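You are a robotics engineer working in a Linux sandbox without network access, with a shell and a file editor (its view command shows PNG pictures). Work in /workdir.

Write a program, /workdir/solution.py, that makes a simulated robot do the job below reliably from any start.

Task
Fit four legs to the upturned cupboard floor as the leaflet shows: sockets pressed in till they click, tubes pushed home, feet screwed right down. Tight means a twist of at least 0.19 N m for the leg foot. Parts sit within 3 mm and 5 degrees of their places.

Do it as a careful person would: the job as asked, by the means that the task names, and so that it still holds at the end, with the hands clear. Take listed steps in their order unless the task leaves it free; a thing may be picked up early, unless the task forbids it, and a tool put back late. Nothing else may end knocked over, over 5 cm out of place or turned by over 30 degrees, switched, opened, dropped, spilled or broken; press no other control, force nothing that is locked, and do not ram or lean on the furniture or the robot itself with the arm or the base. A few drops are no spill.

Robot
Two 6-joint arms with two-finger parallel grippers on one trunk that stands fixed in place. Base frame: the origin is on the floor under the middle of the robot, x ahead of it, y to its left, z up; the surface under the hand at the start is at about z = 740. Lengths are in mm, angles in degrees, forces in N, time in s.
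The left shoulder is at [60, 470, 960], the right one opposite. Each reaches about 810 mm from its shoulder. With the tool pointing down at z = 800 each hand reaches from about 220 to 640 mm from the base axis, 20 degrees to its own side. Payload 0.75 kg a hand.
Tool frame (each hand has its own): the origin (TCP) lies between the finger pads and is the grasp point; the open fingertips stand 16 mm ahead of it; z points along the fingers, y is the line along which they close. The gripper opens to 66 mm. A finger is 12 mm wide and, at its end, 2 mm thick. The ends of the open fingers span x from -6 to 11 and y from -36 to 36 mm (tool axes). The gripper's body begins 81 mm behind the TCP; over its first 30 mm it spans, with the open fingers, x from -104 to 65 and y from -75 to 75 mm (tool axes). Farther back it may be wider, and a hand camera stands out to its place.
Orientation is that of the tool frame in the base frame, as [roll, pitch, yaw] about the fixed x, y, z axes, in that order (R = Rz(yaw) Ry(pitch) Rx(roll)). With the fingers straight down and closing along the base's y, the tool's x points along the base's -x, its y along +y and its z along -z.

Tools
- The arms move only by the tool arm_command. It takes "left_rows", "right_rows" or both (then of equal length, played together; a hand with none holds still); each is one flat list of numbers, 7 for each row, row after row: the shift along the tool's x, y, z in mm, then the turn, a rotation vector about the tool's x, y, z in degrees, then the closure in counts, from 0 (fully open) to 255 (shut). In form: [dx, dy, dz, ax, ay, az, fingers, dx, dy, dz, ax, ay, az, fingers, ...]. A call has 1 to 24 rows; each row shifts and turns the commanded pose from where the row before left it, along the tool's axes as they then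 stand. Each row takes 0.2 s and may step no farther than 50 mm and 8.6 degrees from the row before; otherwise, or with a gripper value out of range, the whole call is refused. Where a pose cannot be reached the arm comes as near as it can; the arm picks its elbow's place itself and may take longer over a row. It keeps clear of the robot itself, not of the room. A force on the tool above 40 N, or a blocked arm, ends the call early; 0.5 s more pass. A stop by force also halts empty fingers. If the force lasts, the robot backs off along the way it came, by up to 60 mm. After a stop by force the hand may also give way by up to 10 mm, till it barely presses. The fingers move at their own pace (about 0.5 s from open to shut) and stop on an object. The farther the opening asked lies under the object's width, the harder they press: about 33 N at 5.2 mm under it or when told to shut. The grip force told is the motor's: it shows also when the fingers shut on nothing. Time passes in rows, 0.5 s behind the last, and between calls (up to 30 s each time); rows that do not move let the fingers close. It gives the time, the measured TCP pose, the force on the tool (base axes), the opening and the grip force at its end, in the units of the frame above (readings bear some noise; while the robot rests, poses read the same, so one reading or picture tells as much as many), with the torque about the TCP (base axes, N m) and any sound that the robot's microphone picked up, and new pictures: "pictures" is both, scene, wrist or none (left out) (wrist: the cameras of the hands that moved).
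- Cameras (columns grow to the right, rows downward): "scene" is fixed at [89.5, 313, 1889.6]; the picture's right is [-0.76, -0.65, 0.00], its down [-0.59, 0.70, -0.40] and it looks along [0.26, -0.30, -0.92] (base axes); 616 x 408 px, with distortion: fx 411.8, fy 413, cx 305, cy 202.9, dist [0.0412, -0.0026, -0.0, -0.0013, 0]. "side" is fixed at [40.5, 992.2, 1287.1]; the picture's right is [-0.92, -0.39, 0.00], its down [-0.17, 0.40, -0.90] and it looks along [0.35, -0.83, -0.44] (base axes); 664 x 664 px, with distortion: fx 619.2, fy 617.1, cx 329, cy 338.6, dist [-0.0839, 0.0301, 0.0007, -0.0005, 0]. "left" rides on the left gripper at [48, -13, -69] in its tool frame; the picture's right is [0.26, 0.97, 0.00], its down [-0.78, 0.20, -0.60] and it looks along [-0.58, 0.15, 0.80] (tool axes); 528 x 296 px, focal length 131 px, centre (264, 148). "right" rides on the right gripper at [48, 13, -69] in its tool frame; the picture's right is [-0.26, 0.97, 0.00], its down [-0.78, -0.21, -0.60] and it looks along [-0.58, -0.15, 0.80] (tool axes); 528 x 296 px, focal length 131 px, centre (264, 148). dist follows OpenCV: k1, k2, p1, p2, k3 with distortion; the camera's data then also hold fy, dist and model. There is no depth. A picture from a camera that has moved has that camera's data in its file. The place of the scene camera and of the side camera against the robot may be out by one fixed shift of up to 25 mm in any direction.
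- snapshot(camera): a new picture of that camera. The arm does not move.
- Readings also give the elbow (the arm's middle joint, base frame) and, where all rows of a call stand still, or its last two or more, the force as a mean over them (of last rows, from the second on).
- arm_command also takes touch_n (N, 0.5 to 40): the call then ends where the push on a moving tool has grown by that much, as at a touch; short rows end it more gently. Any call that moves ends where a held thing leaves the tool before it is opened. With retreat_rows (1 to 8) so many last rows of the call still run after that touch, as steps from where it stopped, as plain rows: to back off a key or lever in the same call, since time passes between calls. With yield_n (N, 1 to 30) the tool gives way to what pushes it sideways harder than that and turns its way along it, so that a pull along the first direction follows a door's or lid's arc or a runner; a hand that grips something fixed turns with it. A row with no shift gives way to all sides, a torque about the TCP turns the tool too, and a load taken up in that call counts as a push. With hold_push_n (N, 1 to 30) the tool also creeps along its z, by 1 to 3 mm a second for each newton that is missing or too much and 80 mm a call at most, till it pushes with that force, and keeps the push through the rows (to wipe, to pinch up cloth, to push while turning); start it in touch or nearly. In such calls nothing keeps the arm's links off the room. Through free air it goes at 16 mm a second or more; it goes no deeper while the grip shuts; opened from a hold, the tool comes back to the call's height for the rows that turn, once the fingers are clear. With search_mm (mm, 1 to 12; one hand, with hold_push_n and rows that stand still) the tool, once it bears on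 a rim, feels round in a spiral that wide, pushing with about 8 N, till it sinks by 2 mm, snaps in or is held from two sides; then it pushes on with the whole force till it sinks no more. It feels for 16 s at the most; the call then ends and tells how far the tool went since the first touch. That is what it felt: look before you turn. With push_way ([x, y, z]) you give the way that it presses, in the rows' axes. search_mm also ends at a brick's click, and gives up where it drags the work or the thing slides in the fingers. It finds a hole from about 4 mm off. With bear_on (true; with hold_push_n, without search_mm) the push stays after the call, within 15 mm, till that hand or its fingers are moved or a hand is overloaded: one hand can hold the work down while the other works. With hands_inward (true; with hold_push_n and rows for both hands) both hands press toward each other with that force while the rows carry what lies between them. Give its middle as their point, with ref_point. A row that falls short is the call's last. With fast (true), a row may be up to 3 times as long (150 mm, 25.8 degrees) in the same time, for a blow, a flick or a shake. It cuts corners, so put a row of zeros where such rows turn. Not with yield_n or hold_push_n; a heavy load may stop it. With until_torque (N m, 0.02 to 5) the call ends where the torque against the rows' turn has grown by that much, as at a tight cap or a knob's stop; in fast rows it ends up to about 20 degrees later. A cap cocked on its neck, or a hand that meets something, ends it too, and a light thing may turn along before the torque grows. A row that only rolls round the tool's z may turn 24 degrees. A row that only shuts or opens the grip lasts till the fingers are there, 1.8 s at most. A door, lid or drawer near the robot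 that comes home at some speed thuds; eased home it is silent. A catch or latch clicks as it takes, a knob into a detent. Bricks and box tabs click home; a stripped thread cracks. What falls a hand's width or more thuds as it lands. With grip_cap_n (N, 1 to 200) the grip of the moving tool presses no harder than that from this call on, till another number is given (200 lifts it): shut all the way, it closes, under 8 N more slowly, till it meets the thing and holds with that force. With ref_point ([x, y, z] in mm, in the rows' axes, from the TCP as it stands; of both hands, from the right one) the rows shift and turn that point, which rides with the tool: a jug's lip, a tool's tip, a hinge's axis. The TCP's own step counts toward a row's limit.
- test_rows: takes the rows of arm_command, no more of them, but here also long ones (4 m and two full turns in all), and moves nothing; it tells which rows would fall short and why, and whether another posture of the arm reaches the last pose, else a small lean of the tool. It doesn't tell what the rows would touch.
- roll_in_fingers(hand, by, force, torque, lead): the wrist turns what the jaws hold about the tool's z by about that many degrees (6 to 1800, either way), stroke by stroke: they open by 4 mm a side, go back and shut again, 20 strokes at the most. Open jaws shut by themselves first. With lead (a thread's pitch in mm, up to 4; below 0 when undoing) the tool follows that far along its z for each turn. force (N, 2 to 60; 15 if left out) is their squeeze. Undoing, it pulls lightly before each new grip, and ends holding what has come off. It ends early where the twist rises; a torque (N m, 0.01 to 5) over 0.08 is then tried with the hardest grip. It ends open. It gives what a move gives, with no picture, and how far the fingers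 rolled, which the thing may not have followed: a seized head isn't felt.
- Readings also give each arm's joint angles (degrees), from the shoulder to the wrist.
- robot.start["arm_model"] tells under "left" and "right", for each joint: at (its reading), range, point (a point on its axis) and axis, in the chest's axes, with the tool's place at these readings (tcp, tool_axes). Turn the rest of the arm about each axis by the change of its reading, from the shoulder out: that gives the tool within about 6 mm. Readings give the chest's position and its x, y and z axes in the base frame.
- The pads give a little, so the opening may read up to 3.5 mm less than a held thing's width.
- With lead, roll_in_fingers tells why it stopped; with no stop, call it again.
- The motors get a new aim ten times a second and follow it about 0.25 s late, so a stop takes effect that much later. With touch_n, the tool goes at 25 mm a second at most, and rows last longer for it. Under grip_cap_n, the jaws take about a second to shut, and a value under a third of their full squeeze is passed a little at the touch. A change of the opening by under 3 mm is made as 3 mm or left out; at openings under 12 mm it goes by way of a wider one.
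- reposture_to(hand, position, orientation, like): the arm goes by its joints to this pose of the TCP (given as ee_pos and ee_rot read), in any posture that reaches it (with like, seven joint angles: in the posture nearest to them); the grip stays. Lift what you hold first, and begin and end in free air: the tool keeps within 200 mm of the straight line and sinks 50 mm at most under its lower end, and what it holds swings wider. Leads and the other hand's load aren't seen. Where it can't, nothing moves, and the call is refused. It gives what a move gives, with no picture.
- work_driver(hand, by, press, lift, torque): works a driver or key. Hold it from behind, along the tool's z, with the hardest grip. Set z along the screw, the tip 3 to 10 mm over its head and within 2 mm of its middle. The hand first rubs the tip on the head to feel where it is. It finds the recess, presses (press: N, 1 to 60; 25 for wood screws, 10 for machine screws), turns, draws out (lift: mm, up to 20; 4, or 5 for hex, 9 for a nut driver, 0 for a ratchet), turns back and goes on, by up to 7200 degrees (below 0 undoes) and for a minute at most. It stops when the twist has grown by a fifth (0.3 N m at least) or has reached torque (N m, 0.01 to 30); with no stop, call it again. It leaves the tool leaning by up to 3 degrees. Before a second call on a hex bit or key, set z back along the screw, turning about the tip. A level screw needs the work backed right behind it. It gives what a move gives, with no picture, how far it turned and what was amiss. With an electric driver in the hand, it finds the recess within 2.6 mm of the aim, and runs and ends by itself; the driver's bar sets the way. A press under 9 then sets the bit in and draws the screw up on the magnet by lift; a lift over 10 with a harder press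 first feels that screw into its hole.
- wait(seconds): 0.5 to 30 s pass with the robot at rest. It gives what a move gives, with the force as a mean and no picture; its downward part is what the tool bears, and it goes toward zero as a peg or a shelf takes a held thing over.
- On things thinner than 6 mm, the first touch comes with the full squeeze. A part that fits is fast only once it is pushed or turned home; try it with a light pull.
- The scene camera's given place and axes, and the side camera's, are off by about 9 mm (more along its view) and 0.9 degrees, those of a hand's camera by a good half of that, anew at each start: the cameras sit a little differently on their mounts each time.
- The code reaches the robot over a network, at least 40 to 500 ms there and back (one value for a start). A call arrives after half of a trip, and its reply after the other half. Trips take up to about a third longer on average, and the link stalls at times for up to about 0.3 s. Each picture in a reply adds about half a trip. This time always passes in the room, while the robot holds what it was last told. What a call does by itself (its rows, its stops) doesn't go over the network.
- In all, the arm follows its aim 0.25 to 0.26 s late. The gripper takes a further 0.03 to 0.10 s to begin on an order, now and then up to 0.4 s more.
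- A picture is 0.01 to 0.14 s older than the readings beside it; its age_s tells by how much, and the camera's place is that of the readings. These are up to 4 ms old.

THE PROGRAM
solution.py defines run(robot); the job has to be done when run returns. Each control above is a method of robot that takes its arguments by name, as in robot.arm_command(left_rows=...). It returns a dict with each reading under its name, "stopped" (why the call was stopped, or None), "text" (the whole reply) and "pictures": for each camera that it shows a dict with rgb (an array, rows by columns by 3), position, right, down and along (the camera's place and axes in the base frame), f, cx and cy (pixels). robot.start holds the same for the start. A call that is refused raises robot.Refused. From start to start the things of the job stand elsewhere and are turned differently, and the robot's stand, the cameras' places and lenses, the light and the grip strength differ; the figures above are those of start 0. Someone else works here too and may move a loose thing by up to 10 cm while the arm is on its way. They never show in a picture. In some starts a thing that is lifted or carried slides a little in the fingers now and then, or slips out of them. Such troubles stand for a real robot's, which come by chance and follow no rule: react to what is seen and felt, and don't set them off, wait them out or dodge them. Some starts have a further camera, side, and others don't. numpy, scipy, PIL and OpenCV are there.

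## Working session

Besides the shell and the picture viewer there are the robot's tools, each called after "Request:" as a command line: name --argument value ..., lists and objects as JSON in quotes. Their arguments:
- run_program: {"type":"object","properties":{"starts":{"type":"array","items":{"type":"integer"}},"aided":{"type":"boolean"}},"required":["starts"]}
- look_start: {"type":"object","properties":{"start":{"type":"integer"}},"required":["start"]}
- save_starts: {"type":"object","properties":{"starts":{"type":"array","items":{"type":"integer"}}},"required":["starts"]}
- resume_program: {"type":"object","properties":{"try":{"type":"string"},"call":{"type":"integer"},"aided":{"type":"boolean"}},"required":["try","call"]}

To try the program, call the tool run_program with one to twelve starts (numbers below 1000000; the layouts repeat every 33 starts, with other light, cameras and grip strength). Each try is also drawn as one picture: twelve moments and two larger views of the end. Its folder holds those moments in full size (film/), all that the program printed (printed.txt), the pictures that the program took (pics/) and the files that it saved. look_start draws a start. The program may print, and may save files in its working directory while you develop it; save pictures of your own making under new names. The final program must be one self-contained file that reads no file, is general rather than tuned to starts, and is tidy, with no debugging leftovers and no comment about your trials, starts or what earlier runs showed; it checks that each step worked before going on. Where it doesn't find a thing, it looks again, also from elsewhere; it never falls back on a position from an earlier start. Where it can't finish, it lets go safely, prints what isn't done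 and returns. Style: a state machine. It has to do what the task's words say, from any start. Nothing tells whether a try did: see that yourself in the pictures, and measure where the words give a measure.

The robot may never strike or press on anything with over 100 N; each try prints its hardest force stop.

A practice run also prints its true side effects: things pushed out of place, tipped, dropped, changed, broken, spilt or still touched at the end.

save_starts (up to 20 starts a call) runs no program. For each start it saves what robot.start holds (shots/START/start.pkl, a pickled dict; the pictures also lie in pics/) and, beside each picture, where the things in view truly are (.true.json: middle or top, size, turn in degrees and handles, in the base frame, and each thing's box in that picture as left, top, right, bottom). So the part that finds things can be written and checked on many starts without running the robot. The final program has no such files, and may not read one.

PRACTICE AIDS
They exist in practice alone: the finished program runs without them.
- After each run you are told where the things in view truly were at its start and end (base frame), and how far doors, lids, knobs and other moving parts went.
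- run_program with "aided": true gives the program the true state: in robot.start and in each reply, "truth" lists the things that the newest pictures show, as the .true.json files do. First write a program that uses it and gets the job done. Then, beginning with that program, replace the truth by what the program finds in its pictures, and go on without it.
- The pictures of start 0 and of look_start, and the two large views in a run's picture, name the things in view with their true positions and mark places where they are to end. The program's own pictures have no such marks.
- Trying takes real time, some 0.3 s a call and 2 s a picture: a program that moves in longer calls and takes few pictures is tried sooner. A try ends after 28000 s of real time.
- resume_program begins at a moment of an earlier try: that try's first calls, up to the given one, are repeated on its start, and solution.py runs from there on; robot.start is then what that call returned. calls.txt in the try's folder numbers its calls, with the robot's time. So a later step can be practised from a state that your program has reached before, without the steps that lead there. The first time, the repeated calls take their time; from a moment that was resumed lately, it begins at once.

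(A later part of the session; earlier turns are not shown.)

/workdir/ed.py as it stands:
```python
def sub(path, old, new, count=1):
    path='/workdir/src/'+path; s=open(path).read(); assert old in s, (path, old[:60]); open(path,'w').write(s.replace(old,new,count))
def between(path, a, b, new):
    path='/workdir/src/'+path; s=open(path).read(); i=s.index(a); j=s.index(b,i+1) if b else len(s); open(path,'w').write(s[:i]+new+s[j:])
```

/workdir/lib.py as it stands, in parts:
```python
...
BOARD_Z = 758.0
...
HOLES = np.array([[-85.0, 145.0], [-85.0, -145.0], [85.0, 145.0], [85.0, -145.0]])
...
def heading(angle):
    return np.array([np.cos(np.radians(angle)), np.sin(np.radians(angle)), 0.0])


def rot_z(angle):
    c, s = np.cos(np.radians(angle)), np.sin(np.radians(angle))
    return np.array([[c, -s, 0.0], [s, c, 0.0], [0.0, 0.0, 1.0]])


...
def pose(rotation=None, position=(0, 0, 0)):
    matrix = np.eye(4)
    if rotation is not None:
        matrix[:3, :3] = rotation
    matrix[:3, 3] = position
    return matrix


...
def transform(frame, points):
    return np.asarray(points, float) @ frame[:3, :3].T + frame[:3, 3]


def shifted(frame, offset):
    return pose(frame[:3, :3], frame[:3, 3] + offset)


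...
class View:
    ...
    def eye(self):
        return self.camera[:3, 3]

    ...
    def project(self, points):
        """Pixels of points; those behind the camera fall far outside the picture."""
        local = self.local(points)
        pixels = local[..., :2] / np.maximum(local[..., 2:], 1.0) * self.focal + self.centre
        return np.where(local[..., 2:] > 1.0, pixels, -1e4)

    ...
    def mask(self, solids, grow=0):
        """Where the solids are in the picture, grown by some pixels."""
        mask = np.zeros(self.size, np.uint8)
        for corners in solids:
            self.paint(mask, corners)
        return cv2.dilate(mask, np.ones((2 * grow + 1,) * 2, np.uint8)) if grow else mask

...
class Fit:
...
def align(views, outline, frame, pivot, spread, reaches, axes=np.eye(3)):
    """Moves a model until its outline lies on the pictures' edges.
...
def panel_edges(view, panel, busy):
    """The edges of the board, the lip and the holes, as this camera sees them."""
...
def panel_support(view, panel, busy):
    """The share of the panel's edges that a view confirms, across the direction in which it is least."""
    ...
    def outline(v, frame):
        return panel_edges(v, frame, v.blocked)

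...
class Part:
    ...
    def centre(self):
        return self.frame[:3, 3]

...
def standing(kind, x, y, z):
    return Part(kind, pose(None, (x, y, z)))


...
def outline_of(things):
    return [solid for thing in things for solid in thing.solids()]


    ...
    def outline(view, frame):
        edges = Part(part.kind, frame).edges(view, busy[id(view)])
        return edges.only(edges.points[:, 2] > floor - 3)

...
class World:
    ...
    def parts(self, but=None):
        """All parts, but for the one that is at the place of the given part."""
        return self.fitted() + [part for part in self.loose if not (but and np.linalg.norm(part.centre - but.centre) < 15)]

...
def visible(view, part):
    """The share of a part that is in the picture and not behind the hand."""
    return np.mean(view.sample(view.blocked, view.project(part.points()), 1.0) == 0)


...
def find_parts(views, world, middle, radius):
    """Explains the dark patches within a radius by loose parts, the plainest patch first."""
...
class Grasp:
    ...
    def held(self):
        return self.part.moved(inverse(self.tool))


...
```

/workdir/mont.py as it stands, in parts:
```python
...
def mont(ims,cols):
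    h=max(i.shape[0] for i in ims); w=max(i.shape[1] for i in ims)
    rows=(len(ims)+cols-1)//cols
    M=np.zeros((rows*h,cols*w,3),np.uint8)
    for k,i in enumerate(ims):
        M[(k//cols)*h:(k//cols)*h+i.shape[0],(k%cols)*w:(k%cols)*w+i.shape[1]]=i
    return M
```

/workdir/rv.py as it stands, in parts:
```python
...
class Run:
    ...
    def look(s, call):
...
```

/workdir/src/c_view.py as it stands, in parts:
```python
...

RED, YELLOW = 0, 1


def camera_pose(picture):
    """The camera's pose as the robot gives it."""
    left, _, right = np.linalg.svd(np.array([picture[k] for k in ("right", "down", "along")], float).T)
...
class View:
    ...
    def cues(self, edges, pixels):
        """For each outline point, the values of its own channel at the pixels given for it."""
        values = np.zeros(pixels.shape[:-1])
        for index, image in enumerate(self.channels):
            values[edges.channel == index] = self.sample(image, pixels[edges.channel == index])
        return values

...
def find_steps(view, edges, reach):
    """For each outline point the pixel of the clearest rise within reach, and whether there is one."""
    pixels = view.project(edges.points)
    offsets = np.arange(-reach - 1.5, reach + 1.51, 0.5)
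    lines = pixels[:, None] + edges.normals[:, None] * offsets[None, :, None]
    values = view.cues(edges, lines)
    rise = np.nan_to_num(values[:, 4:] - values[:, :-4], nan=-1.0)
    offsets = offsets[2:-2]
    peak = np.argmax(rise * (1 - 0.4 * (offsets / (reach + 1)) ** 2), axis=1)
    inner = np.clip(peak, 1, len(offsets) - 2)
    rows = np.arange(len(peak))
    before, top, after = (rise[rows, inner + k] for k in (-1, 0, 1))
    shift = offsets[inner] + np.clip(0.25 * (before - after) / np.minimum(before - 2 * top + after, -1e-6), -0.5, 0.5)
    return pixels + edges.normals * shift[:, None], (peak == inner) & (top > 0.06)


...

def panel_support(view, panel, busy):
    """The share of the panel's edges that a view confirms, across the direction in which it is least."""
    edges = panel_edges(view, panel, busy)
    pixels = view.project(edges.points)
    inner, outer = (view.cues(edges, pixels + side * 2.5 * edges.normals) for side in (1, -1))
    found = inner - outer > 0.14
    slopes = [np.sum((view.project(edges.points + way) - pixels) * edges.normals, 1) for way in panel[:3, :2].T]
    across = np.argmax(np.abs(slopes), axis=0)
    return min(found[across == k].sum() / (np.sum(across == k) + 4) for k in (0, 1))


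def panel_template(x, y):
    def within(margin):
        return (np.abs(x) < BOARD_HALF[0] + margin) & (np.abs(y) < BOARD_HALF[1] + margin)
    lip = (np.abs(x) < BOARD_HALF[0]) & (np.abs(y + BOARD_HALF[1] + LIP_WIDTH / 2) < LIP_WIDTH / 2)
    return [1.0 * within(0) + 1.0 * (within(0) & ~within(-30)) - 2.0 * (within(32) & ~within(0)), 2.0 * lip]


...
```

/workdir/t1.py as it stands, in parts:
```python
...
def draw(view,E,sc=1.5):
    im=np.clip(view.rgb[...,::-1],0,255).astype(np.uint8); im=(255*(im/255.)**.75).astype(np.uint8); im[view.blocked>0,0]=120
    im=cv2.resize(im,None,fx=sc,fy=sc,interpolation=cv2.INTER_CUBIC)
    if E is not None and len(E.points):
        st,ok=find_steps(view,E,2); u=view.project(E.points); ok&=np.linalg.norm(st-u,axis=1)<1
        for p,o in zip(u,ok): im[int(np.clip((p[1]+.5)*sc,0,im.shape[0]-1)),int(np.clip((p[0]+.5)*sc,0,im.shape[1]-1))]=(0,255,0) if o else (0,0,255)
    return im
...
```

```bash
cd /workdir; grep -h 'stroke [0-9]\|see_foot [0-9]\|=== SCREW\|TROUBLE' runs/029_start{0,13,19,9}/log.txt | cut -c1-110 | grep -A12 'SCREW' | head -70; cat d3.py
```

```text
=== SCREW call 604 t 1087 
       see_foot 0.1s ('foot(452.3,-72.8,887.6 t0.0)', np.float64(10.2))
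       stroke 0.1s ('3.88', '')
       stroke 0.1s ('3.97', '')
       stroke 0.1s ('5.22', '')
       stroke 0.1s ('3.07', '')
       stroke 0.1s ('3.96', '')
       stroke 0.1s ('4.35', '')
!!! TROUBLE the fingers did not close on the foot as they should
=== SCREW call 671 t 1224 
!!! TROUBLE the foot is not on its tube
=== SCREW call 687 t 1254 
!!! TROUBLE the foot is not on its tube
=== SCREW call 705 t 1287 
!!! TROUBLE the foot is not on its tube
=== SCREW call 419 t 922 
       see_foot 0.1s ('foot(453.1,-70.7,886.4 t0.0)', np.float64(8.6))
       stroke 0.1s ('3.27', '')
       stroke 0.1s ('3.58', '')
       stroke 0.1s ('3.68', '')
       stroke 0.1s ('1.21', '')
       stroke 0.1s ('0.01', '')
       stroke 0.1s ('0.28', '')
       see_foot 0.1s ('foot(454.4,-71.1,877.4 t0.0)', np.float64(-1.4))
=== SCREW call 496 t 1102 
!!! TROUBLE the foot is not on its tube
=== SCREW call 512 t 1134 
!!! TROUBLE the foot is not on its tube
=== SCREW call 528 t 1166 
!!! TROUBLE the foot is not on its tube
=== SCREW call 544 t 1199 
!!! TROUBLE the foot is not on its tube
=== SCREW call 495 t 1015 
       see_foot 0.1s ('foot(269.6,-53.4,886.3 t0.0)', np.float64(10.1))
!!! TROUBLE the fingers did not get down around the foot
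=== SCREW call 518 t 1056 
!!! TROUBLE the foot is not on its tube
=== SCREW call 536 t 1087 
       see_foot 0.1s ('foot(269.6,-53.7,886.8 t0.1)', np.float64(10.2))
       stroke 0.1s ('4.45', '')
       stroke 0.1s ('4.18', '')
!!! TROUBLE the fingers did not close on the foot as they should
=== SCREW call 575 t 1167 
       see_foot 0.3s ('foot(269.4,-54.1,880.8 t0.0)', np.float64(3.7))
       stroke 0.1s ('3.45', '')
       stroke 0.1s ('1.48', '')
       stroke 0.1s ('-0.10', '')
       stroke 0.1s ('0.45', '')
       see_foot 0.1s ('foot(269.4,-53.6,876.0 t0.0)', np.float64(-1.2))
=== SCREW call 640 t 1301 
       see_foot 0.1s ('foot(437.0,236.9,887.1 t0.1)', np.float64(8.7))
       stroke 0.1s ('3.71', '')
       stroke 0.1s ('5.24', '')
       stroke 0.1s ('3.93', '')
       stroke 0.1s ('3.43', '')
       stroke 0.1s ('2.51', '')
       stroke 0.1s ('5.41', '')
!!! TROUBLE the fingers did not close on the foot as they should
!!! TROUBLE the fingers did not close on the socket as they should
!!! TROUBLE the socket did not click
!!! TROUBLE the panel is not where it was
=== SCREW call 524 t 1121 
       see_foot 0.1s ('foot(518.2,-140.3,888.3 t0.0)', np.float64(10.6))
       stroke 0.1s ('3.26', '')
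       stroke 0.1s ('3.15', '')
       stroke 0.1s ('3.18', '')
       stroke 0.1s ('1.66', '')
       stroke 0.1s ('0.04', '')
!!! TROUBLE stopped in row 5 (right hand): the force on the tool passed its limit at 40 N (the readings are fr
RESUME=('029_start13', 476, 'CHOOSE')
_b = backward
def backward(s, T):
    q = _b(s, T)
    if abs(q[3]) > 90: q[3] -= 180*np.sign(q[3]); q[4] = -q[4]; q[5] = (q[5] + 360) % 360 - 180
    return q
def rel(arm, hole, tag):
    ms = []
    for k in range(3):
        r = arm.follow([], 0, rest=1, **({'pictures': 'wrist'} if k == 2 else {})); ms.append(r[arm.side + '_moment'][2])
    T = {t['name'].split()[-1][:4]: t for t in DEV.truth if np.linalg.norm(np.array(t['centre'][:2]) - hole[:2]) < 25}
    y = {k: t['yaw'] for k, t in T.items()}
    note('#### %s q6 %.1f e6 %.2f M %s Fz %.1f' % (tag, arm.q[5], (arm.aim - arm.q)[5], np.round(ms, 2).tolist(), arm.force[2]), y, 'rel %.1f' % ((y.get('foot', 0) - y.get('tube', 0)) % 360), arm.heard)
def body(job, state):
    L, R = job.arms; w = job.world; sk = job.skills
    foot = np.array([454.0, -71.0, 877.4]); park(R, job.planner)
    hole = np.array([454.0, -71.0, 834.0])
    T = pose(tool_down(bearing(L, hole), 88), hole)
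    L.open(); L.travel([L.calibration.joints(shifted(backed_off(T, 60), UP * 170))]); L.anchor()
    L.travel([L.calibration.joints(shifted(backed_off(T, 60), UP * z)) for z in (110, 50, 5)])
    L.settle(backed_off(T, 50), T[:3, 2], tolerance=1.5); L.look()
    L.advance_to(T[:3, 3], T[:3, 2], 5); L.look()
    L.shut(); L.look()
    tool = pose(tool_down(bearing(R, foot)) @ rot_z(-40), foot + UP * 17.5)
    R.travel([R.calibration.joints(shifted(tool, UP * 150)), R.calibration.joints(shifted(tool, UP * 40))])
    R.settle(backed_off(tool, 27), tolerance=0.8); R.advance_to(tool[:3, 3], -UP, 5)
    R.roll(-6); rel(R, hole, 'free-'); R.roll(6); rel(R, hole, 'free+')
    R.shut(); R.press(10); rel(R, hole, 'start')
    for a in [-3] * 4 + [-10, -10] + [4] * 4 + [3] * 14:
        R.roll(a); rel(R, hole, 'roll %d' % a)
        if 'crack' in R.heard: break
def run(robot): dev_run(robot, body)
```

```bash
cd /workdir; sed -n 95,264p src/f_survey.py; cat ed.py build.sh
```

```text
# ---------------------------------------------------------------------------------------------
# Finding loose parts
# ---------------------------------------------------------------------------------------------

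# The ways in which a part can rest: kind, tilt, number of directions tried, and how readily it is believed.
RESTING = [("socket", 0, 1, 1.0), ("socket", 30, 8, 0.96), ("socket", 111, 8, 0.88), ("socket", 180, 1, 0.9),
           ("tube", 0, 1, 1.0), ("tube", 90, 24, 0.9), ("tube", 180, 1, 0.9),
           ("foot", 0, 1, 1.0), ("foot", 78, 8, 0.9), ("foot", 180, 1, 0.9)]
NEARBY = level_grid(pose(), (-45, 46), (-45, 46), 1.5).reshape(-1, 3)


def darkness(view, plain):
    """How much darker each pixel is than the smooth brightness of the plain surfaces."""
    y, x = (np.indices(view.size) - view.centre[::-1, None, None]) / view.size[1]
    basis = np.stack([np.ones_like(x), x, y, x * x + y * y, (x * x + y * y) ** 2], -1)
    terms, red = basis[plain][::7], view.log[..., 0][plain][::7]
    bright = red >= np.percentile(red, 35)
    for _ in range(5):
        weights = np.linalg.solve(terms[bright].T @ terms[bright] + np.diag([0, 1, 1, 0.03, 0.03]),
                                  terms[bright].T @ red[bright])
        bright = red - terms @ weights > -0.15
    return basis @ weights - view.log[..., 0]


def visible(view, part):
    """The share of a part that is in the picture and not behind the hand."""
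    return np.mean(view.sample(view.blocked, view.project(part.points()), 1.0) == 0)


class Sight:
    """How much each pixel of a view speaks for (+) or against (-) a loose part; 0 where it cannot tell."""

    def __init__(self, view, world):
        self.view, self.world = view, world
        board, lip = board_of(world.panel), lip_of(world.panel)
        wood = view.mask(outline_of([board] + world.racks)) > 0
        top = (view.mask([world.table] + board.solids()) > 0) & (view.mask(outline_of(world.leaflets)) == 0)
        self.telling = (view.blocked | view.mask(outline_of([lip] + world.fitted()), grow=2)) == 0
        self.dark, self.evidence = np.zeros(view.size), np.zeros(view.size, np.float32)
        bare = top & self.telling & ~wood
        if bare.sum() < 300:
            self.telling[:] = False
            return
        self.dark = darkness(view, top & self.telling)
        warmth = view.log[..., 0] - view.log[..., 2]
        cool = np.median(warmth[bare & (self.dark <= np.median(self.dark[bare]) + 0.1)]) - warmth
        evidence = np.clip((self.dark + 2 * np.clip(cool, -0.4, 0.2) - np.where(wood, 0.2, 0.4)) / 0.2, -1.5, 1)
        self.evidence[self.telling] = np.where(top, evidence, np.minimum(evidence, 0.2) / 2)[self.telling]

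    def sharpness(self, points):
        """Pixels per mm at these points; 0 where they are not seen."""
        seen = self.view.sample(self.telling.astype(np.uint8), self.view.project(points), 0.0)
        return seen * self.view.focal[0] / np.linalg.norm(points - self.view.eye, axis=-1)

    def silhouette(self, part):
        floor = self.world.floor(part.centre)
        return self.view.mask([np.maximum(solid, (-np.inf, -np.inf, floor)) for solid in part.solids()])

    def pixel_area(self, point):
        local = self.view.local((*point[:2], LIP_Z))
        return max(local[2], 1.0) ** 3 / np.linalg.norm(local) / self.view.focal[0] ** 2

    def score(self, part, seed):
        """The area (mm^2) that the part explains, less if it has the wrong look."""
        return cv2.sumElems(self.evidence * self.silhouette(part))[0] * self.pixel_area(seed) * self.likeness(part)

    def likeness(self, part):
        """A weight that is lower where grey looks black, or a flat end hollow, or the other way round."""
        facing = part.axis @ unit(self.view.eye - part.centre)
        end = UP * SHAPES[part.kind][-1, 2] * np.sign(facing) * (1.0 if abs(facing) > 0.6 else 0.3)
        disc = np.vstack([CIRCLE[::3] * radius for radius in (3, 6, 9, 12)])
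        shades = self.view.from_above(self.dark, transform(part.frame, disc + end))
        if not np.isfinite(shades).all():
            return 0.9
        light, middle, deep = np.percentile(shades, (10, 50, 95))
        if part.kind == "tube":
            return np.interp(middle, (0.65, 1.0), (1.0, 0.7))
        weight = np.interp(middle, (0.5, 0.8), (0.7, 1.0))
        if abs(facing) < 0.6:
            return weight * 0.95
        hollow = np.interp(deep - light, (0.08, 0.2), (0.0, 1.0))
        opening_seen = (facing > 0) == (part.kind == "socket")
        return weight * (0.85 + 0.15 * (hollow if opening_seen else 1 - hollow))

    def gains(self, part, offsets):
        """The evidence that the part would cover if it were shifted by each of the offsets."""
        mask = self.silhouette(part)
        x, y, width, height = cv2.boundingRect(mask)
        if not width:
            return 0.0
        shifts = np.clip(self.view.project(part.centre + offsets) - self.view.project(part.centre), -60, 60)
        pad = int(np.abs(shifts).max()) + 2
        window = np.pad(self.evidence, pad)[y:y + height + 2 * pad, x:x + width + 2 * pad]
        match = cv2.matchTemplate(window, mask[y:y + height, x:x + width].astype(np.float32), cv2.TM_CCORR)
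        return self.view.sample(match, shifts + pad) * self.pixel_area(part.centre)

    def erase(self, part):
        np.minimum(self.evidence, 0, out=self.evidence, where=self.view.mask(part.solids(), grow=1) > 0)


def guesses_at(world, seed):
    """Parts in all resting poses at the seed, each with the belief that it gets."""
    floor = world.floor(seed)
    for kind, tilt, count, belief in RESTING:
        sunk = floor == RACK_Z and tilt == 0 and kind != "foot"
        for direction in np.arange(count) * 360 / count:
            yield resting(kind, tilt, direction, np.array([*seed[:2], TABLE_Z if sunk else floor])), belief
    for part in world.loose:
        if np.linalg.norm((part.centre - seed)[:2]) < 45:
            yield part, 1.0


def explain(sights, world, seed):
    """The part that best explains the patch at the seed, and the area that it explains."""
    def slide(part, distance):
        offsets = NEARBY[np.linalg.norm(NEARBY, axis=1) <= distance]
        gains = sum(sight.gains(part, offsets) for sight in sights) - np.linalg.norm(offsets, axis=1)
        return Part(part.kind, shifted(part.frame, offsets[np.argmax(gains)]))

    def score(part):
        return np.mean([sight.score(part, seed) for sight in sights])

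    guesses = [(slide(part, 45 if part.kind == "tube" else 20), belief) for part, belief in guesses_at(world, seed)]
    guesses.sort(key=lambda guess: -guess[1] * score(guess[0]))
    results = []
    for part, belief in guesses[:6]:
        tilt = 8.0 if 10 < part.tilt < 170 else 2.0
        fit = align_part([sight.view for sight in sights], slide(part, 10), outline_of([lip_of(world.panel)]),
                         (tilt, tilt, tilt, 5, 5, 2), (5, 4, 3, 2), floor=world.floor(part.centre))
        part = Part(part.kind, fit.frame)
        results.append((part, belief * (0.7 + 0.3 * fit.share) * score(part)))
    return max(results, key=lambda result: result[1])


def find_parts(views, world, middle, radius):
    """Explains the dark patches within a radius by loose parts, the plainest patch first."""
    sights = [Sight(view, world) for view in views]
    grid = level_grid(pose(None, (*middle[:2], LIP_Z - 5)), (-radius, radius), (-radius, radius), 4.0)
    untried = (np.linalg.norm((grid - middle)[..., :2], axis=-1) < radius) & (world.inside_table(grid) > -25)
    points = grid[untried]
    pixels, weights = [s.view.project(points) for s in sights], np.array([s.sharpness(points) ** 2 for s in sights])
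    found, level, inside = [], np.zeros(untried.shape), untried.copy()
    while len(found) < 16:
        layers = [sight.view.sample(sight.evidence, at, 0.0) for sight, at in zip(sights, pixels)]
        level[inside] = np.clip(np.sum(weights * layers, 0) / (weights.sum(0) + 1e-3), -0.3, 1)
        strength = np.where(untried, cv2.GaussianBlur(level, (0, 0), 2.2), 0)
        if strength.max() < 0.35:
            break
        seed = grid[np.unravel_index(np.argmax(strength), strength.shape)]
        untried &= np.linalg.norm(grid - seed, axis=-1) > 15
        around = seed + np.vstack([CIRCLE[::4] * 35, CIRCLE[::4] * 20 + UP * 60])
        sharpness = [np.mean(values) * np.mean(values > 0) ** 3 for values in (s.sharpness(around) for s in sights)]
        part, area = explain([sights[k] for k in np.argsort(sharpness)[-3:] if sharpness[k] >= 0.5 * max(sharpness)], world, seed)
        if area > 600 and all(other.distance(part.centre) > 8 for other in found):
            found.append(part)
            for sight in sights:
                sight.erase(part)
    return found


def update_parts(views, world, middle, radius):
    """Replaces what is known of the loose parts within a radius by what the views show plainly."""
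    def seen(part):
        return max(visible(view, part) for view in views)

    found = [part for part in find_parts(views, world, middle, radius + 25) if seen(part) > 0.7]
    world.loose = found + [part for part in world.loose
                           if (np.linalg.norm((part.centre - middle)[:2]) > radius or seen(part) < 0.8)
                           and all(other.distance(part.centre) > 8 for other in found)]
def sub(path, old, new, count=1):
    path='/workdir/src/'+path; s=open(path).read(); assert old in s, (path, old[:60]); open(path,'w').write(s.replace(old,new,count))
def between(path, a, b, new):
    path='/workdir/src/'+path; s=open(path).read(); i=s.index(a); j=s.index(b,i+1) if b else len(s); open(path,'w').write(s[:i]+new+s[j:])
#!/bin/bash
# build.sh lib  -> lib.py (all modules) ; build.sh dev FILE -> solution.py with hooks ; build.sh final
cd /workdir
cat src/[a-y]_*.py > lib.py
if [ "$1" = dev ]; then cat lib.py src/z_debug.py $2 > solution.py; fi
if [ "$1" = final ]; then cp lib.py solution.py; fi
```

```bash
cd /workdir; grep -n '=== \|find_parts\|TROUBLE' runs/029_start0/log.txt | cut -c1-190 | sed -n '/551\|550\|552/p' | head -14; grep -n '=== \|TROUBLE' runs/029_start8/log.txt | cut -c1-150 | head -14; grep 'find_parts' runs/029_start8/log.txt | head -2 | cut -c1-600
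```

```text
422:=== FIT call 283 t 552 
587:       find_parts 0.9s foot(552.7,475.8,756.1 t0.3) foot(520.7,571.1,756.1 t0.9)
589:=== PICK call 390 t 755 left foot(552.7,475.8,756.1 t0.0) pitch 0 open 66 -> hole 2
602:       find_parts 0.6s foot(520.8,571.4,755.9 t0.9) foot(552.9,476.0,756.0 t0.4)
604:=== PICK call 397 t 766 left foot(552.9,476.0,756.0 t0.0) pitch 0 open 66 -> hole 2
617:       find_parts 0.7s foot(552.8,475.9,756.1 t0.3) foot(520.8,571.4,755.7 t0.8)
619:=== PICK call 404 t 777 left foot(552.8,475.9,756.1 t0.0) pitch 0 open 66 -> hole 2
632:       find_parts 0.4s foot(552.8,475.9,756.0 t0.2) foot(520.9,571.1,756.5 t1.0)
634:=== PICK call 411 t 787 left foot(552.8,475.9,756.0 t0.0) pitch 0 open 66 -> hole 2
647:       find_parts 0.4s foot(552.9,476.0,756.1 t0.4) foot(520.8,571.3,756.0 t0.9)
649:=== PICK call 418 t 798 left foot(552.9,476.0,756.1 t0.0) pitch 0 open 66 -> hole 2
662:       find_parts 0.4s foot(552.9,475.7,756.1 t0.5) foot(520.9,571.1,755.7 t0.7)
664:=== PICK call 425 t 808 left foot(552.9,475.7,756.1 t0.0) pitch 0 open 66 -> hole 2
677:       find_parts 0.5s foot(552.8,475.7,756.2 t0.4) foot(520.9,571.1,755.9 t1.1)
1:=== PREPARE call 0 t 0 
75:=== SURVEY call 51 t 93 
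127:=== CHOOSE call 85 t 154 
128:=== SLIDE call 85 t 154 (array([404.2, -30.2]), array([454.2, -30.1]))
129:!!! TROUBLE a tube is in the panel's way
130:=== RECOVER call 85 t 154 
148:=== SURVEY call 96 t 177 
210:=== CHOOSE call 137 t 238 
211:=== SLIDE call 137 t 238 (array([404.2, -30.2]), array([453.7, -30.1]))
212:=== PICK call 137 t 238 right tube(342.9,-280.4,797.9 t0.0) pitch 0 open 54 -> tube(460.0,-500.0,800.0 t0.0)
229:=== SET_DOWN call 149 t 269 
240:=== CHOOSE call 157 t 284 
241:=== SLIDE call 157 t 284 (array([404.2, -30.2]), array([453.7, -30.1]))
242:=== PICK call 157 t 284 right tube(282.7,-193.3,797.8 t0.0) pitch 0 open 54 -> tube(380.0,-560.0,800.0 t0.0)
       find_parts 3.2s foot(686.5,-318.6,760.3 t1.1) foot(358.7,-438.8,760.2 t1.2) sock(416.1,238.9,760.1 t0.4) foot(335.3,401.6,760.1 t1.1) sock(708.1,288.7,760.0 t0.6) sock(502.9,239.5,760.2 t0.3) sock(321.3,284.9,760.8 t32.4) foot(625.3,136.5,760.1 t0.1) tube(344.0,-282.4,800.7 t1.9) tube(515.7,-386.7,799.7 t2.6) tube(621.8,-426.9,799.7 t3.0) tube(283.2,-194.1,799.7 t1.6)
       find_parts 6.0s foot(688.0,-318.6,760.7 t0.3) foot(356.8,-438.6,762.1 t2.3) foot(630.7,137.6,758.8 t1.0) foot(339.6,410.8,758.3 t1.3) sock(323.4,291.6,758.4 t29.2) sock(507.8,243.8,758.2 t0.2) sock(419.2,243.4,759.0 t1.0) sock(718.5,290.6,758.3 t1.1) tube(389.6,-265.0,757.0 t87.1) tube(516.1,-387.0,798.7 t0.5) tube(623.2,-428.7,798.1 t1.2) tube(282.7,-191.5,797.6 t0.7)
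```

```bash
cd /workdir; cat > t15.py <<'E'
from rv import *
r = Run('029_start8'); ls = [l for l in r.looks if 51 < l['call'] <= 85]
views = []
for l in ls:
    job, arm, v = r.look(l['call']); views.append(v)
    p = standing('tube', 344, -282, 800); print(l['call'], l['side'], v.eye.round(), 'vis %.2f' % visible(v, p), v.project(p.centre).round())
E
python3 t15.py
```

```text
53 left [ 257.  312. 1057.] vis 0.00 [ 86. 176.]
55 left [ 311.  492. 1055.] vis 0.00 [-1919.  -929.]
57 left [ 477.  488. 1053.] vis 0.00 [-10000. -10000.]
59 left [ 438.  288. 1053.] vis 0.00 [-123.   46.]
61 left [ 310.  129. 1053.] vis 0.00 [152. 174.]
63 left [ 458.  135. 1032.] vis 0.75 [12. 54.]
65 left [ 554.  297. 1030.] vis 0.00 [-1981. -1071.]
67 left [ 582.  484. 1023.] vis 0.00 [-10000. -10000.]
71 right [ 259. -312. 1044.] vis 1.00 [260. 107.]
73 right [ 310. -493. 1040.] vis 0.60 [428.   1.]
75 right [ 482. -492. 1037.] vis 0.00 [ 534. -395.]
77 right [ 443. -292. 1038.] vis 0.00 [287. -62.]
79 right [ 314. -132. 1037.] vis 0.27 [142. -21.]
81 right [ 464. -132. 1019.] vis 0.00 [-3410. -9866.]
83 right [ 555. -296. 1009.] vis 0.00 [-10000. -10000.]
85 right [ 584. -485. 1008.] vis 0.00 [-10000. -10000.]
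```

```bash
cd /workdir; cat >> t15.py <<'E'
job, arm, v = r.look(71); w = job.world
ims=[]
f = find_parts(views, w, w.panel[:3,3], 750.0)
for c in (71, 73, 61, 79):
    job, arm, v = r.look(c); im = draw(v, None, 1.5); outline(im, v, f, (0,255,255), 1.5); ims.append(im)
cv2.imwrite('v/a.png', mont(ims, 2)); print([(p.kind, p.centre.round(), round(p.tilt)) for p in f])
print([(p.kind, p.centre.round(), round(p.tilt)) for p in w.loose])
E
python3 t15.py | tail -2
```

```text
[('foot', array([ 688., -319.,  761.]), 0), ('foot', array([ 357., -439.,  762.]), 2), ('foot', array([631., 138., 759.]), 1), ('foot', array([340., 411., 758.]), 1), ('socket', array([323., 292., 758.]), 29), ('socket', array([508., 244., 758.]), 0), ('socket', array([419., 243., 759.]), 1), ('socket', array([719., 291., 758.]), 1), ('tube', array([ 390., -265.,  757.]), 87), ('tube', array([ 516., -387.,  799.]), 0), ('tube', array([ 623., -429.,  798.]), 1), ('tube', array([ 283., -191.,  798.]), 1)]
[('foot', array([ 686., -319.,  760.]), 1), ('foot', array([ 359., -439.,  760.]), 1), ('socket', array([416., 239., 760.]), 0), ('foot', array([335., 402., 760.]), 1), ('socket', array([708., 289., 760.]), 1), ('socket', array([503., 239., 760.]), 0), ('socket', array([321., 285., 761.]), 32), ('foot', array([625., 136., 760.]), 0), ('tube', array([ 344., -282.,  801.]), 2), ('tube', array([ 516., -387.,  800.]), 3), ('tube', array([ 622., -427.,  800.]), 3), ('tube', array([ 283., -194.,  800.]), 2)]
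```

View /workdir/v/a.png

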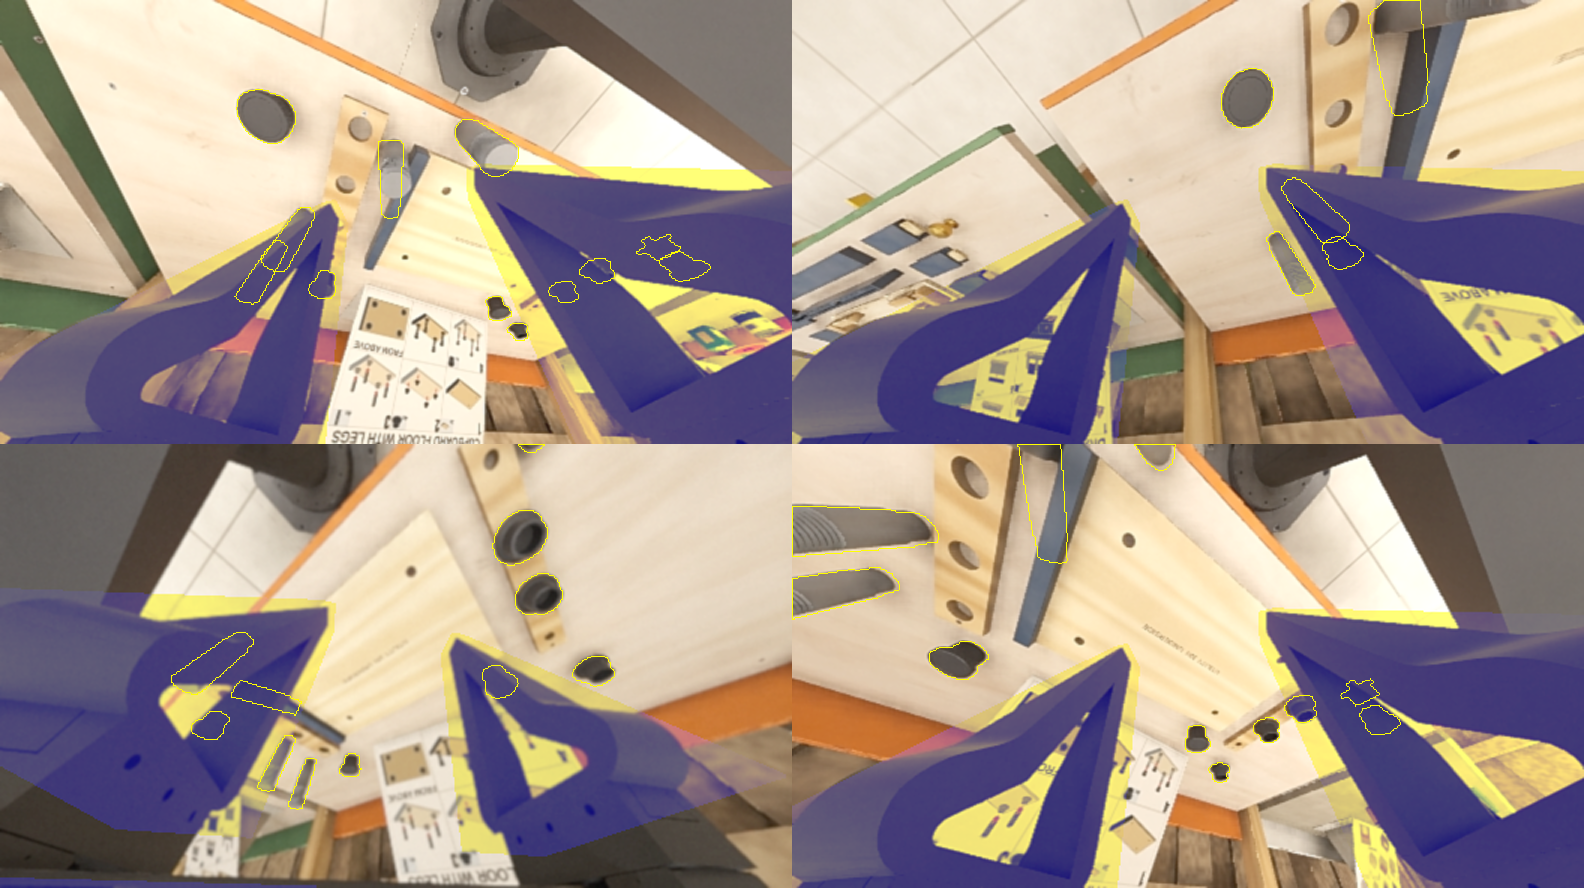

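```bash
cd /workdir; cat > t16.py <<'E'
from rv import *
ims=[]
for name, c in (('029_start18',105),('029_start8',329),('029_start9',302)):
    r = Run(name); job, arm, v = r.look(c); w = job.world
    busy = v.blocked | v.mask(outline_of(w.parts() + [arm.load]), grow=3)
    im = draw(v, panel_edges(v, w.panel, busy), 1.4); outline(im, v, w.parts(), (0,255,255), 1.4); ims.append(im)
    hole = w.hole(job.hole); pivot = hole
    print(name, v.info['call'], arm.side, job.hole, v.eye.round(), [t['centre'] for t in v.info['truth'] if 'panel' in t['name']], w.panel[:3,3].round(1))
    for sp in ((0.4,0.4,2,8,8,2),(0.4,0.4,2,8,8,5)):
      res=[]
      for st in [w.panel]+[shifted(w.panel,(x,y,0)) for x in (-16,0,16) for y in (-16,0,16)]:
        f = align([v], lambda vv, fr: panel_edges(vv, fr, busy), st, pivot, sp, (7,5,3,2,2)); res.append((round(panel_support(v,f.frame,busy),2), f.found, round(f.share,2), (transform(f.frame,(*HOLES[job.hole],0))-hole).round(1).tolist(), f.frame))
      print('   first', res[0][:4], 'best', max(res,key=lambda x:x[0])[:4])
    im = draw(v, panel_edges(v, max(res,key=lambda x:x[0])[4], busy), 1.4); ims.append(im)
cv2.imwrite('v/a.png', mont(ims, 2))
E
python3 t16.py
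```

```text
029_start18 105 left 0 [290. 180. 890.] [[410.0, 9.0, 758.0]] [430.3  15.5 758. ]
   first (np.float64(0.0), 77, 0.67, [-6.2, -0.1, -0.7]) best (np.float64(0.76), 117, 0.95, [-6.4, 11.5, -0.7])
   first (np.float64(0.0), 79, 0.68, [-6.2, -0.1, -1.1]) best (np.float64(0.74), 117, 0.95, [-6.5, 11.6, -1.1])
029_start8 329 right 3 [ 487. -229.  867.] [[408.0, -36.0, 758.0]] [401.3 -38.9 758. ]
   first (np.float64(0.2), 52, 0.49, [0.3, 6.5, 1.5]) best (np.float64(0.7), 123, 0.98, [0.8, 14.4, 0.6])
   first (np.float64(0.22), 52, 0.5, [-0.7, 2.7, 3.9]) best (np.float64(0.7), 123, 0.98, [0.8, 14.4, 0.7])
029_start9 302 right 3 [ 513. -183.  884.] [[440.0, 0.0, 758.0]] [432.5   4.6 758. ]
   first (np.float64(0.37), 110, 0.99, [-0.5, -1.2, 2.0]) best (np.float64(0.37), 110, 0.99, [-0.5, -1.2, 2.0])
   first (np.float64(0.28), 108, 0.96, [-1.1, -1.0, 3.5]) best (np.float64(0.46), 88, 0.94, [-2.3, -12.4, 6.6])
```

View /workdir/v/a.png

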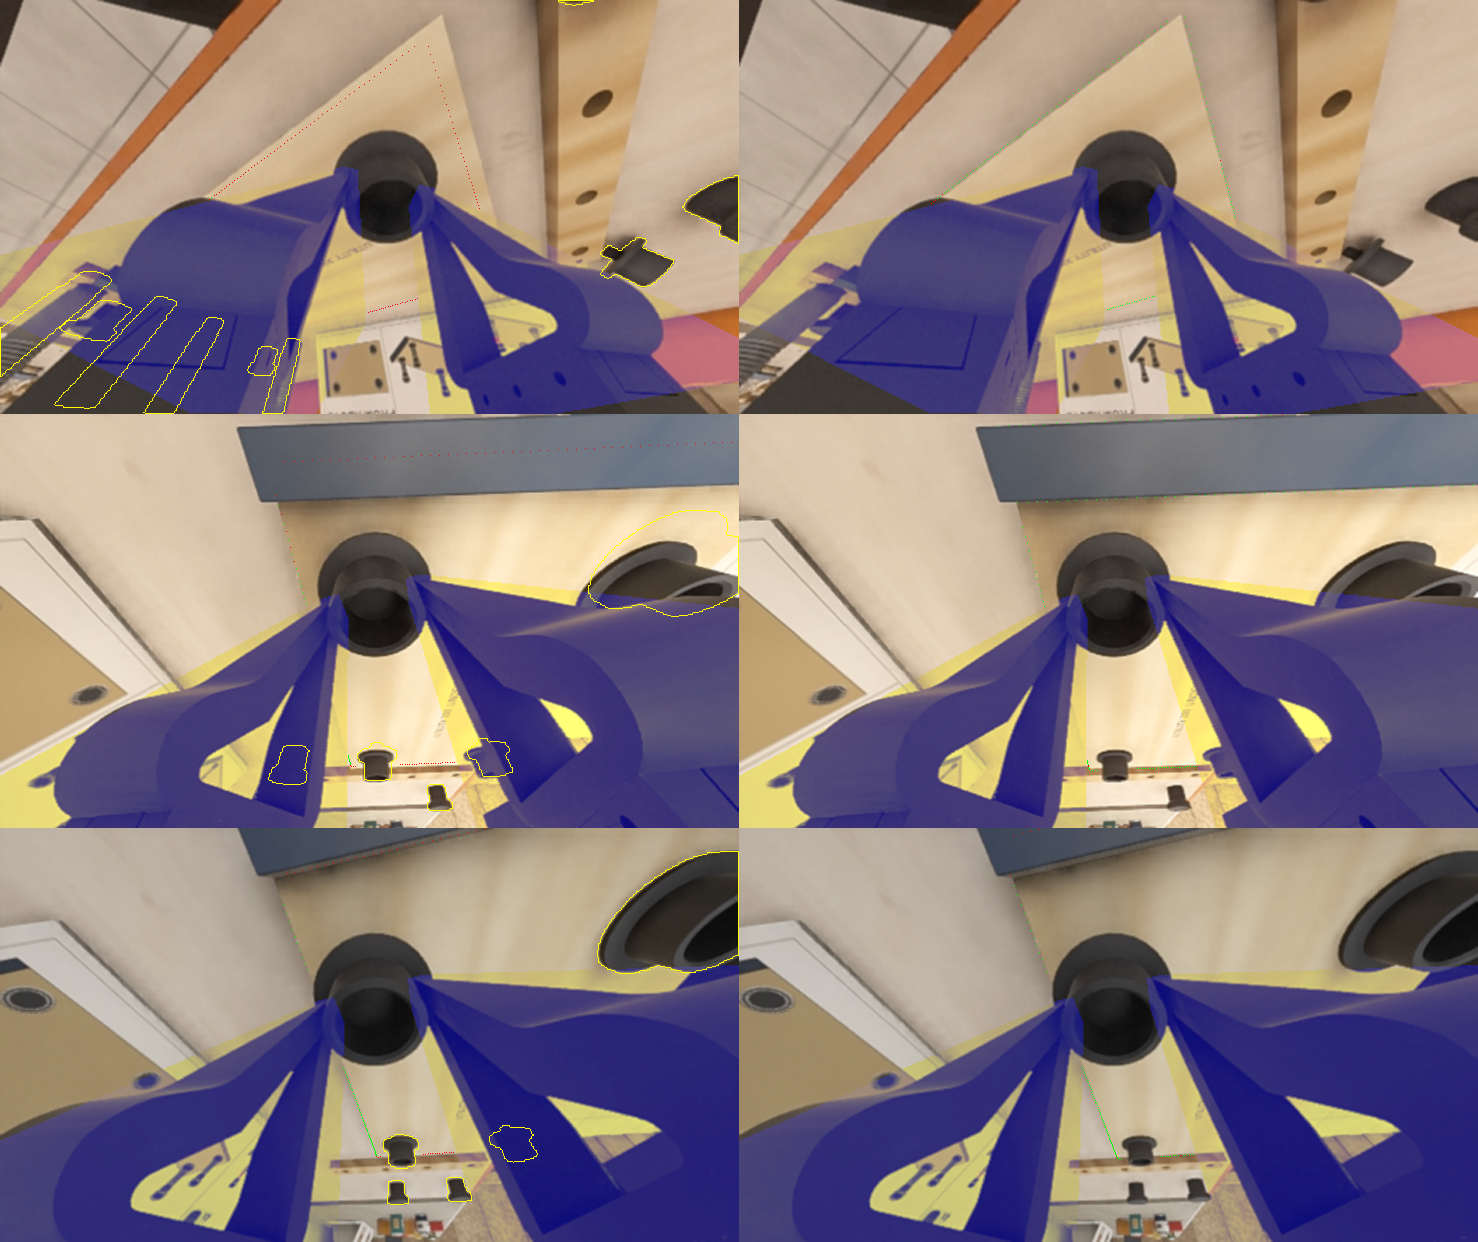

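```bash
cd /workdir; grep -n 'see_panel\|calibrate' runs/029_start18/log.txt | head -8 | cut -c1-260; grep -n 'see_panel\|=== [FS]' runs/029_start8/log.txt | awk -F: '$1>440 && $1<520' | cut -c1-160
```

```text
40:       calibrate 5.1s (array([-0.0,  0.0, -0.6,  4.0, -0.5, -1.3, -0.0, -0.0, -4.4, -0.4,  0.4,  0.0,  0.7, -9.6, -0.1]), array([423.6,  27.4, 758.0]), np.float64(1.37), 10)
73:       calibrate 5.7s (array([-0.0,  0.5, -0.3,  2.0, -2.4, -0.6,  6.9,  2.3,  3.1,  0.1, -0.0,  0.1,  3.8, -8.7,  1.4]), array([419.1,  26.6, 758.0]), np.float64(0.57), 10)
142:       see_panel 0.0s (array([430.3,  15.5, 755.9]), array([ 0.3, -0.1,  1.3]))
164:       see_panel 0.2s None
174:       see_panel 0.0s (array([422.6,  24.6, 757.4]), array([ 0.4, -0.5,  1.5]))
211:       see_panel 0.0s (array([423.0,  25.2, 757.7]), array([ 0.3, -0.4,  1.4]))
218:       see_panel 0.0s (array([423.5,  25.9, 758.1]), array([0.2, 0.0, 1.2]))
244:       see_panel 0.0s (array([422.8,  25.4, 757.7]), array([ 0.2, -0.5,  1.4]))
448:=== SET_DOWN call 295 t 544 
480:=== FIT call 318 t 589 
485:       see_panel 0.1s (array([403.0, -25.0, 759.2]), array([ 0.2,  0.1, -0.7]))
491:       see_panel 0.2s (array([401.3, -38.9, 761.8]), array([ 0.5,  0.2, -0.3]))
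500:       see_panel 0.1s None
510:       see_panel 0.0s (array([402.9, -25.0, 758.0]), array([-0.0,  0.0, -0.5]))
511:=== SET_DOWN call 335 t 620 
```

```bash
cd /workdir; python3 - <<'E'
from ed import *
between('c_view.py', 'def panel_support(', 'def panel_template', '''def panel_support(view, panel, busy):
    """How well a view confirms the panel's place (0 to 1), in the direction in which it does so least."""
    edges = panel_edges(view, panel, busy)
    pixels = view.project(edges.points)
    inner, outer = (view.cues(edges, pixels + side * 2.5 * edges.normals) for side in (1, -1))
    found = inner - outer > 0.14
    weights = [np.sum((view.project(edges.points + way) - pixels) * edges.normals, 1) ** 2 for way in panel[:3, :2].T]
    return min(weight[found].sum() / (weight.sum() + 1.0) for weight in weights)


''')
sub('c_view.py', '''    return pixels + edges.normals * shift[:, None], (peak == inner) & (top > 0.06)''', '''    return pixels + edges.normals * (shift[:, None] + BLUR_BIAS), (peak == inner) & (top > 0.06)''')
sub('c_view.py', '''RED, YELLOW = 0, 1
''', '''RED, YELLOW = 0, 1

# A blurred edge is steepest this many pixels towards its darker side.
BLUR_BIAS = 0.3
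''')
E
./build.sh lib; cat > t17.py <<'E'
from rv import *
import sys, collections
np.set_printoptions(precision=1, suppress=True)
rng = np.random.default_rng(0)
def true_panel(l):
    t = [t for t in (l['truth'] or []) if 'panel' in t['name']]
    return t and pose(rot_z(t[0]['yaw'] + 90), (*t[0]['centre'][:2], BOARD_Z)) @ pose(None, (0, 11, 0))
data = []
for name in sys.argv[1:]:
    r = Run(name); ls = [l for l in r.looks if l['tag'] in ('aim_at_seat', 'see_foot') and len(true_panel(l))]
    for l in ls:
        job, arm, v = r.look(l['call']); w = job.world
        busy = v.blocked | v.mask(outline_of(w.parts() + ([arm.load] if arm.held else [])), grow=3)
        hole = w.hole(job.hole)
        def fits(start):
            out = []
            for x, y in itertools.product((0, -10, 10), repeat=2):
                f = align([v], lambda vv, fr: panel_edges(vv, fr, busy), shifted(start, (x, y, 0)), hole, (0.4, 0.4, 2, 8, 8, 2), (7, 5, 3, 2, 2))
                d = transform(f.frame, (*HOLES[job.hole], 0)) - transform(start, (*HOLES[job.hole], 0))
                out.append((panel_support(v, f.frame, busy), f.share, np.linalg.norm(d), transform(f.frame, (*HOLES[job.hole], 0))))
            return max(out, key=lambda o: o[0] - 0.01 * o[2])
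        tp = transform(true_panel(l), (*HOLES[job.hole], 0))
        a = fits(w.panel); b = fits(shifted(w.panel, 45 * heading(rng.uniform(0, 360))))
        data.append((name, l['call'], l['tag'], arm.side, job.hole, arm.held.kind if arm.held else '-', a, b, tp))
groups = collections.defaultdict(list)
for d in data: groups[d[0], d[3], d[4]].append(d[6][3] - d[8])
ok = 0
for d in data:
    ref = np.median(groups[d[0], d[3], d[4]], 0); ea, eb = d[6][3] - d[8] - ref, d[7][3] - d[8] - ref
    if d[6][0] < 0.65 or np.linalg.norm(ea[:2]) > 2.5 or (d[7][0] > 0.4 and np.linalg.norm(eb[:2]) > 3):
        print(*d[:6], 'sup %.2f sh %.2f' % d[6][:2], ea, '| far: sup %.2f sh %.2f' % d[7][:2], eb)
    else: ok += 1
print(ok, 'of', len(data), 'fine')
E
OMP_NUM_THREADS=1 python3 t17.py 029_start0 029_start13 029_start18 > /tmp/a.txt & OMP_NUM_THREADS=1 python3 t17.py 029_start19 029_start8 029_start9 > /tmp/b.txt; wait; cat /tmp/a.txt /tmp/b.txt
```

```text
029_start0 239 aim_at_seat right 1 socket sup 0.98 sh 0.86 [0.1 0.3 0.4] | far: sup 0.76 sh 0.67 [  0.2 -56.1  -1.3]
029_start0 676 see_foot right 3 - sup 0.95 sh 0.95 [ 2.4 -0.8 -1. ] | far: sup 0.02 sh 0.19 [-48.1  24.6   1.6]
029_start0 694 see_foot right 3 - sup 0.92 sh 0.92 [ 2.6 -0.4 -0.4] | far: sup 0.05 sh 0.64 [56.5 -0.2 -0.6]
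029_start0 710 see_foot right 3 - sup 0.96 sh 0.93 [ 2.4 -0.7 -0.8] | far: sup 0.71 sh 0.83 [2.2 2.2 8.4]
46 of 50 fine
029_start19 148 aim_at_seat left 0 socket sup 0.95 sh 0.95 [ 0.6 -0.4 -0.1] | far: sup 0.45 sh 0.21 [63.6 -0.1  1.8]
029_start19 237 aim_at_seat right 3 socket sup 0.00 sh 0.57 [  0.2 -26.2   1.3] | far: sup 0.11 sh 0.13 [ 50.2 -56.6  -2.4]
029_start19 243 aim_at_seat right 3 socket sup 0.59 sh 0.96 [ 0.  -0.9 -0.3] | far: sup 0.00 sh 0.29 [ 17.8 -34.3   2. ]
029_start19 258 aim_at_seat right 3 socket sup 0.00 sh 0.59 [  0.1 -26.    1.1] | far: sup 0.04 sh 0.09 [ 30.6 -56.4  -2.1]
029_start19 436 aim_at_seat left 0 tube sup 0.77 sh 0.96 [-0.5  0.4  0.1] | far: sup 0.47 sh 0.48 [61.9  1.4  1.6]
029_start19 523 see_foot right 1 - sup 0.55 sh 0.82 [1.4 0.1 0.2] | far: sup 0.02 sh 0.04 [-33.1  36.6  -0.2]
029_start19 580 see_foot right 1 - sup 0.55 sh 0.78 [ 1.4  0.  -0.1] | far: sup 0.45 sh 0.60 [59.2 -0.  -0.2]
029_start8 323 aim_at_seat right 3 socket sup 0.63 sh 0.96 [ 0.  -1.  -0.3] | far: sup 0.00 sh 0.23 [-36.1  32.5  -4.4]
029_start8 357 aim_at_seat right 3 socket sup 0.60 sh 0.97 [-0.3 -0.9 -0.4] | far: sup 0.01 sh 0.35 [-40.2 -21.2   1.4]
029_start8 402 aim_at_seat right 1 tube sup 0.97 sh 0.99 [ 0.1 -0.4 -1. ] | far: sup 0.47 sh 0.62 [  0.4 -46.1  -0.6]
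029_start8 452 aim_at_seat left 0 tube sup 0.73 sh 0.92 [ 0.5 -0.  -0. ] | far: sup 0.53 sh 0.69 [27.8  2.  -8.2]
029_start8 500 aim_at_seat left 2 tube sup 0.61 sh 0.81 [-0.3  0.  -0.1] | far: sup 0.61 sh 0.90 [-0.3 -0.2 -0.2]
029_start8 503 aim_at_seat left 2 tube sup 0.62 sh 0.91 [ 0.  -0.   0.1] | far: sup 0.09 sh 0.34 [ 19.7 -14.7  -2.4]
029_start8 544 aim_at_seat left 2 tube sup 0.64 sh 0.96 [0.3 0.1 0.2] | far: sup 0.21 sh 0.66 [27.  -0.3  1. ]
029_start9 194 aim_at_seat right 1 socket sup 0.95 sh 0.98 [0.5 0.4 0.5] | far: sup 0.50 sh 0.89 [  0.4 -49.   -1.2]
029_start9 260 aim_at_seat right 3 socket sup 0.46 sh 0.94 [-1.2 -0.9  1.2] | far: sup 0.00 sh 0.18 [43.   7.5 -0.8]
029_start9 302 aim_at_seat right 3 socket sup 0.14 sh 0.95 [-0.9 -0.5  0.9] | far: sup 0.00 sh 0.20 [24.4 49.5  4. ]
58 of 75 fine
```

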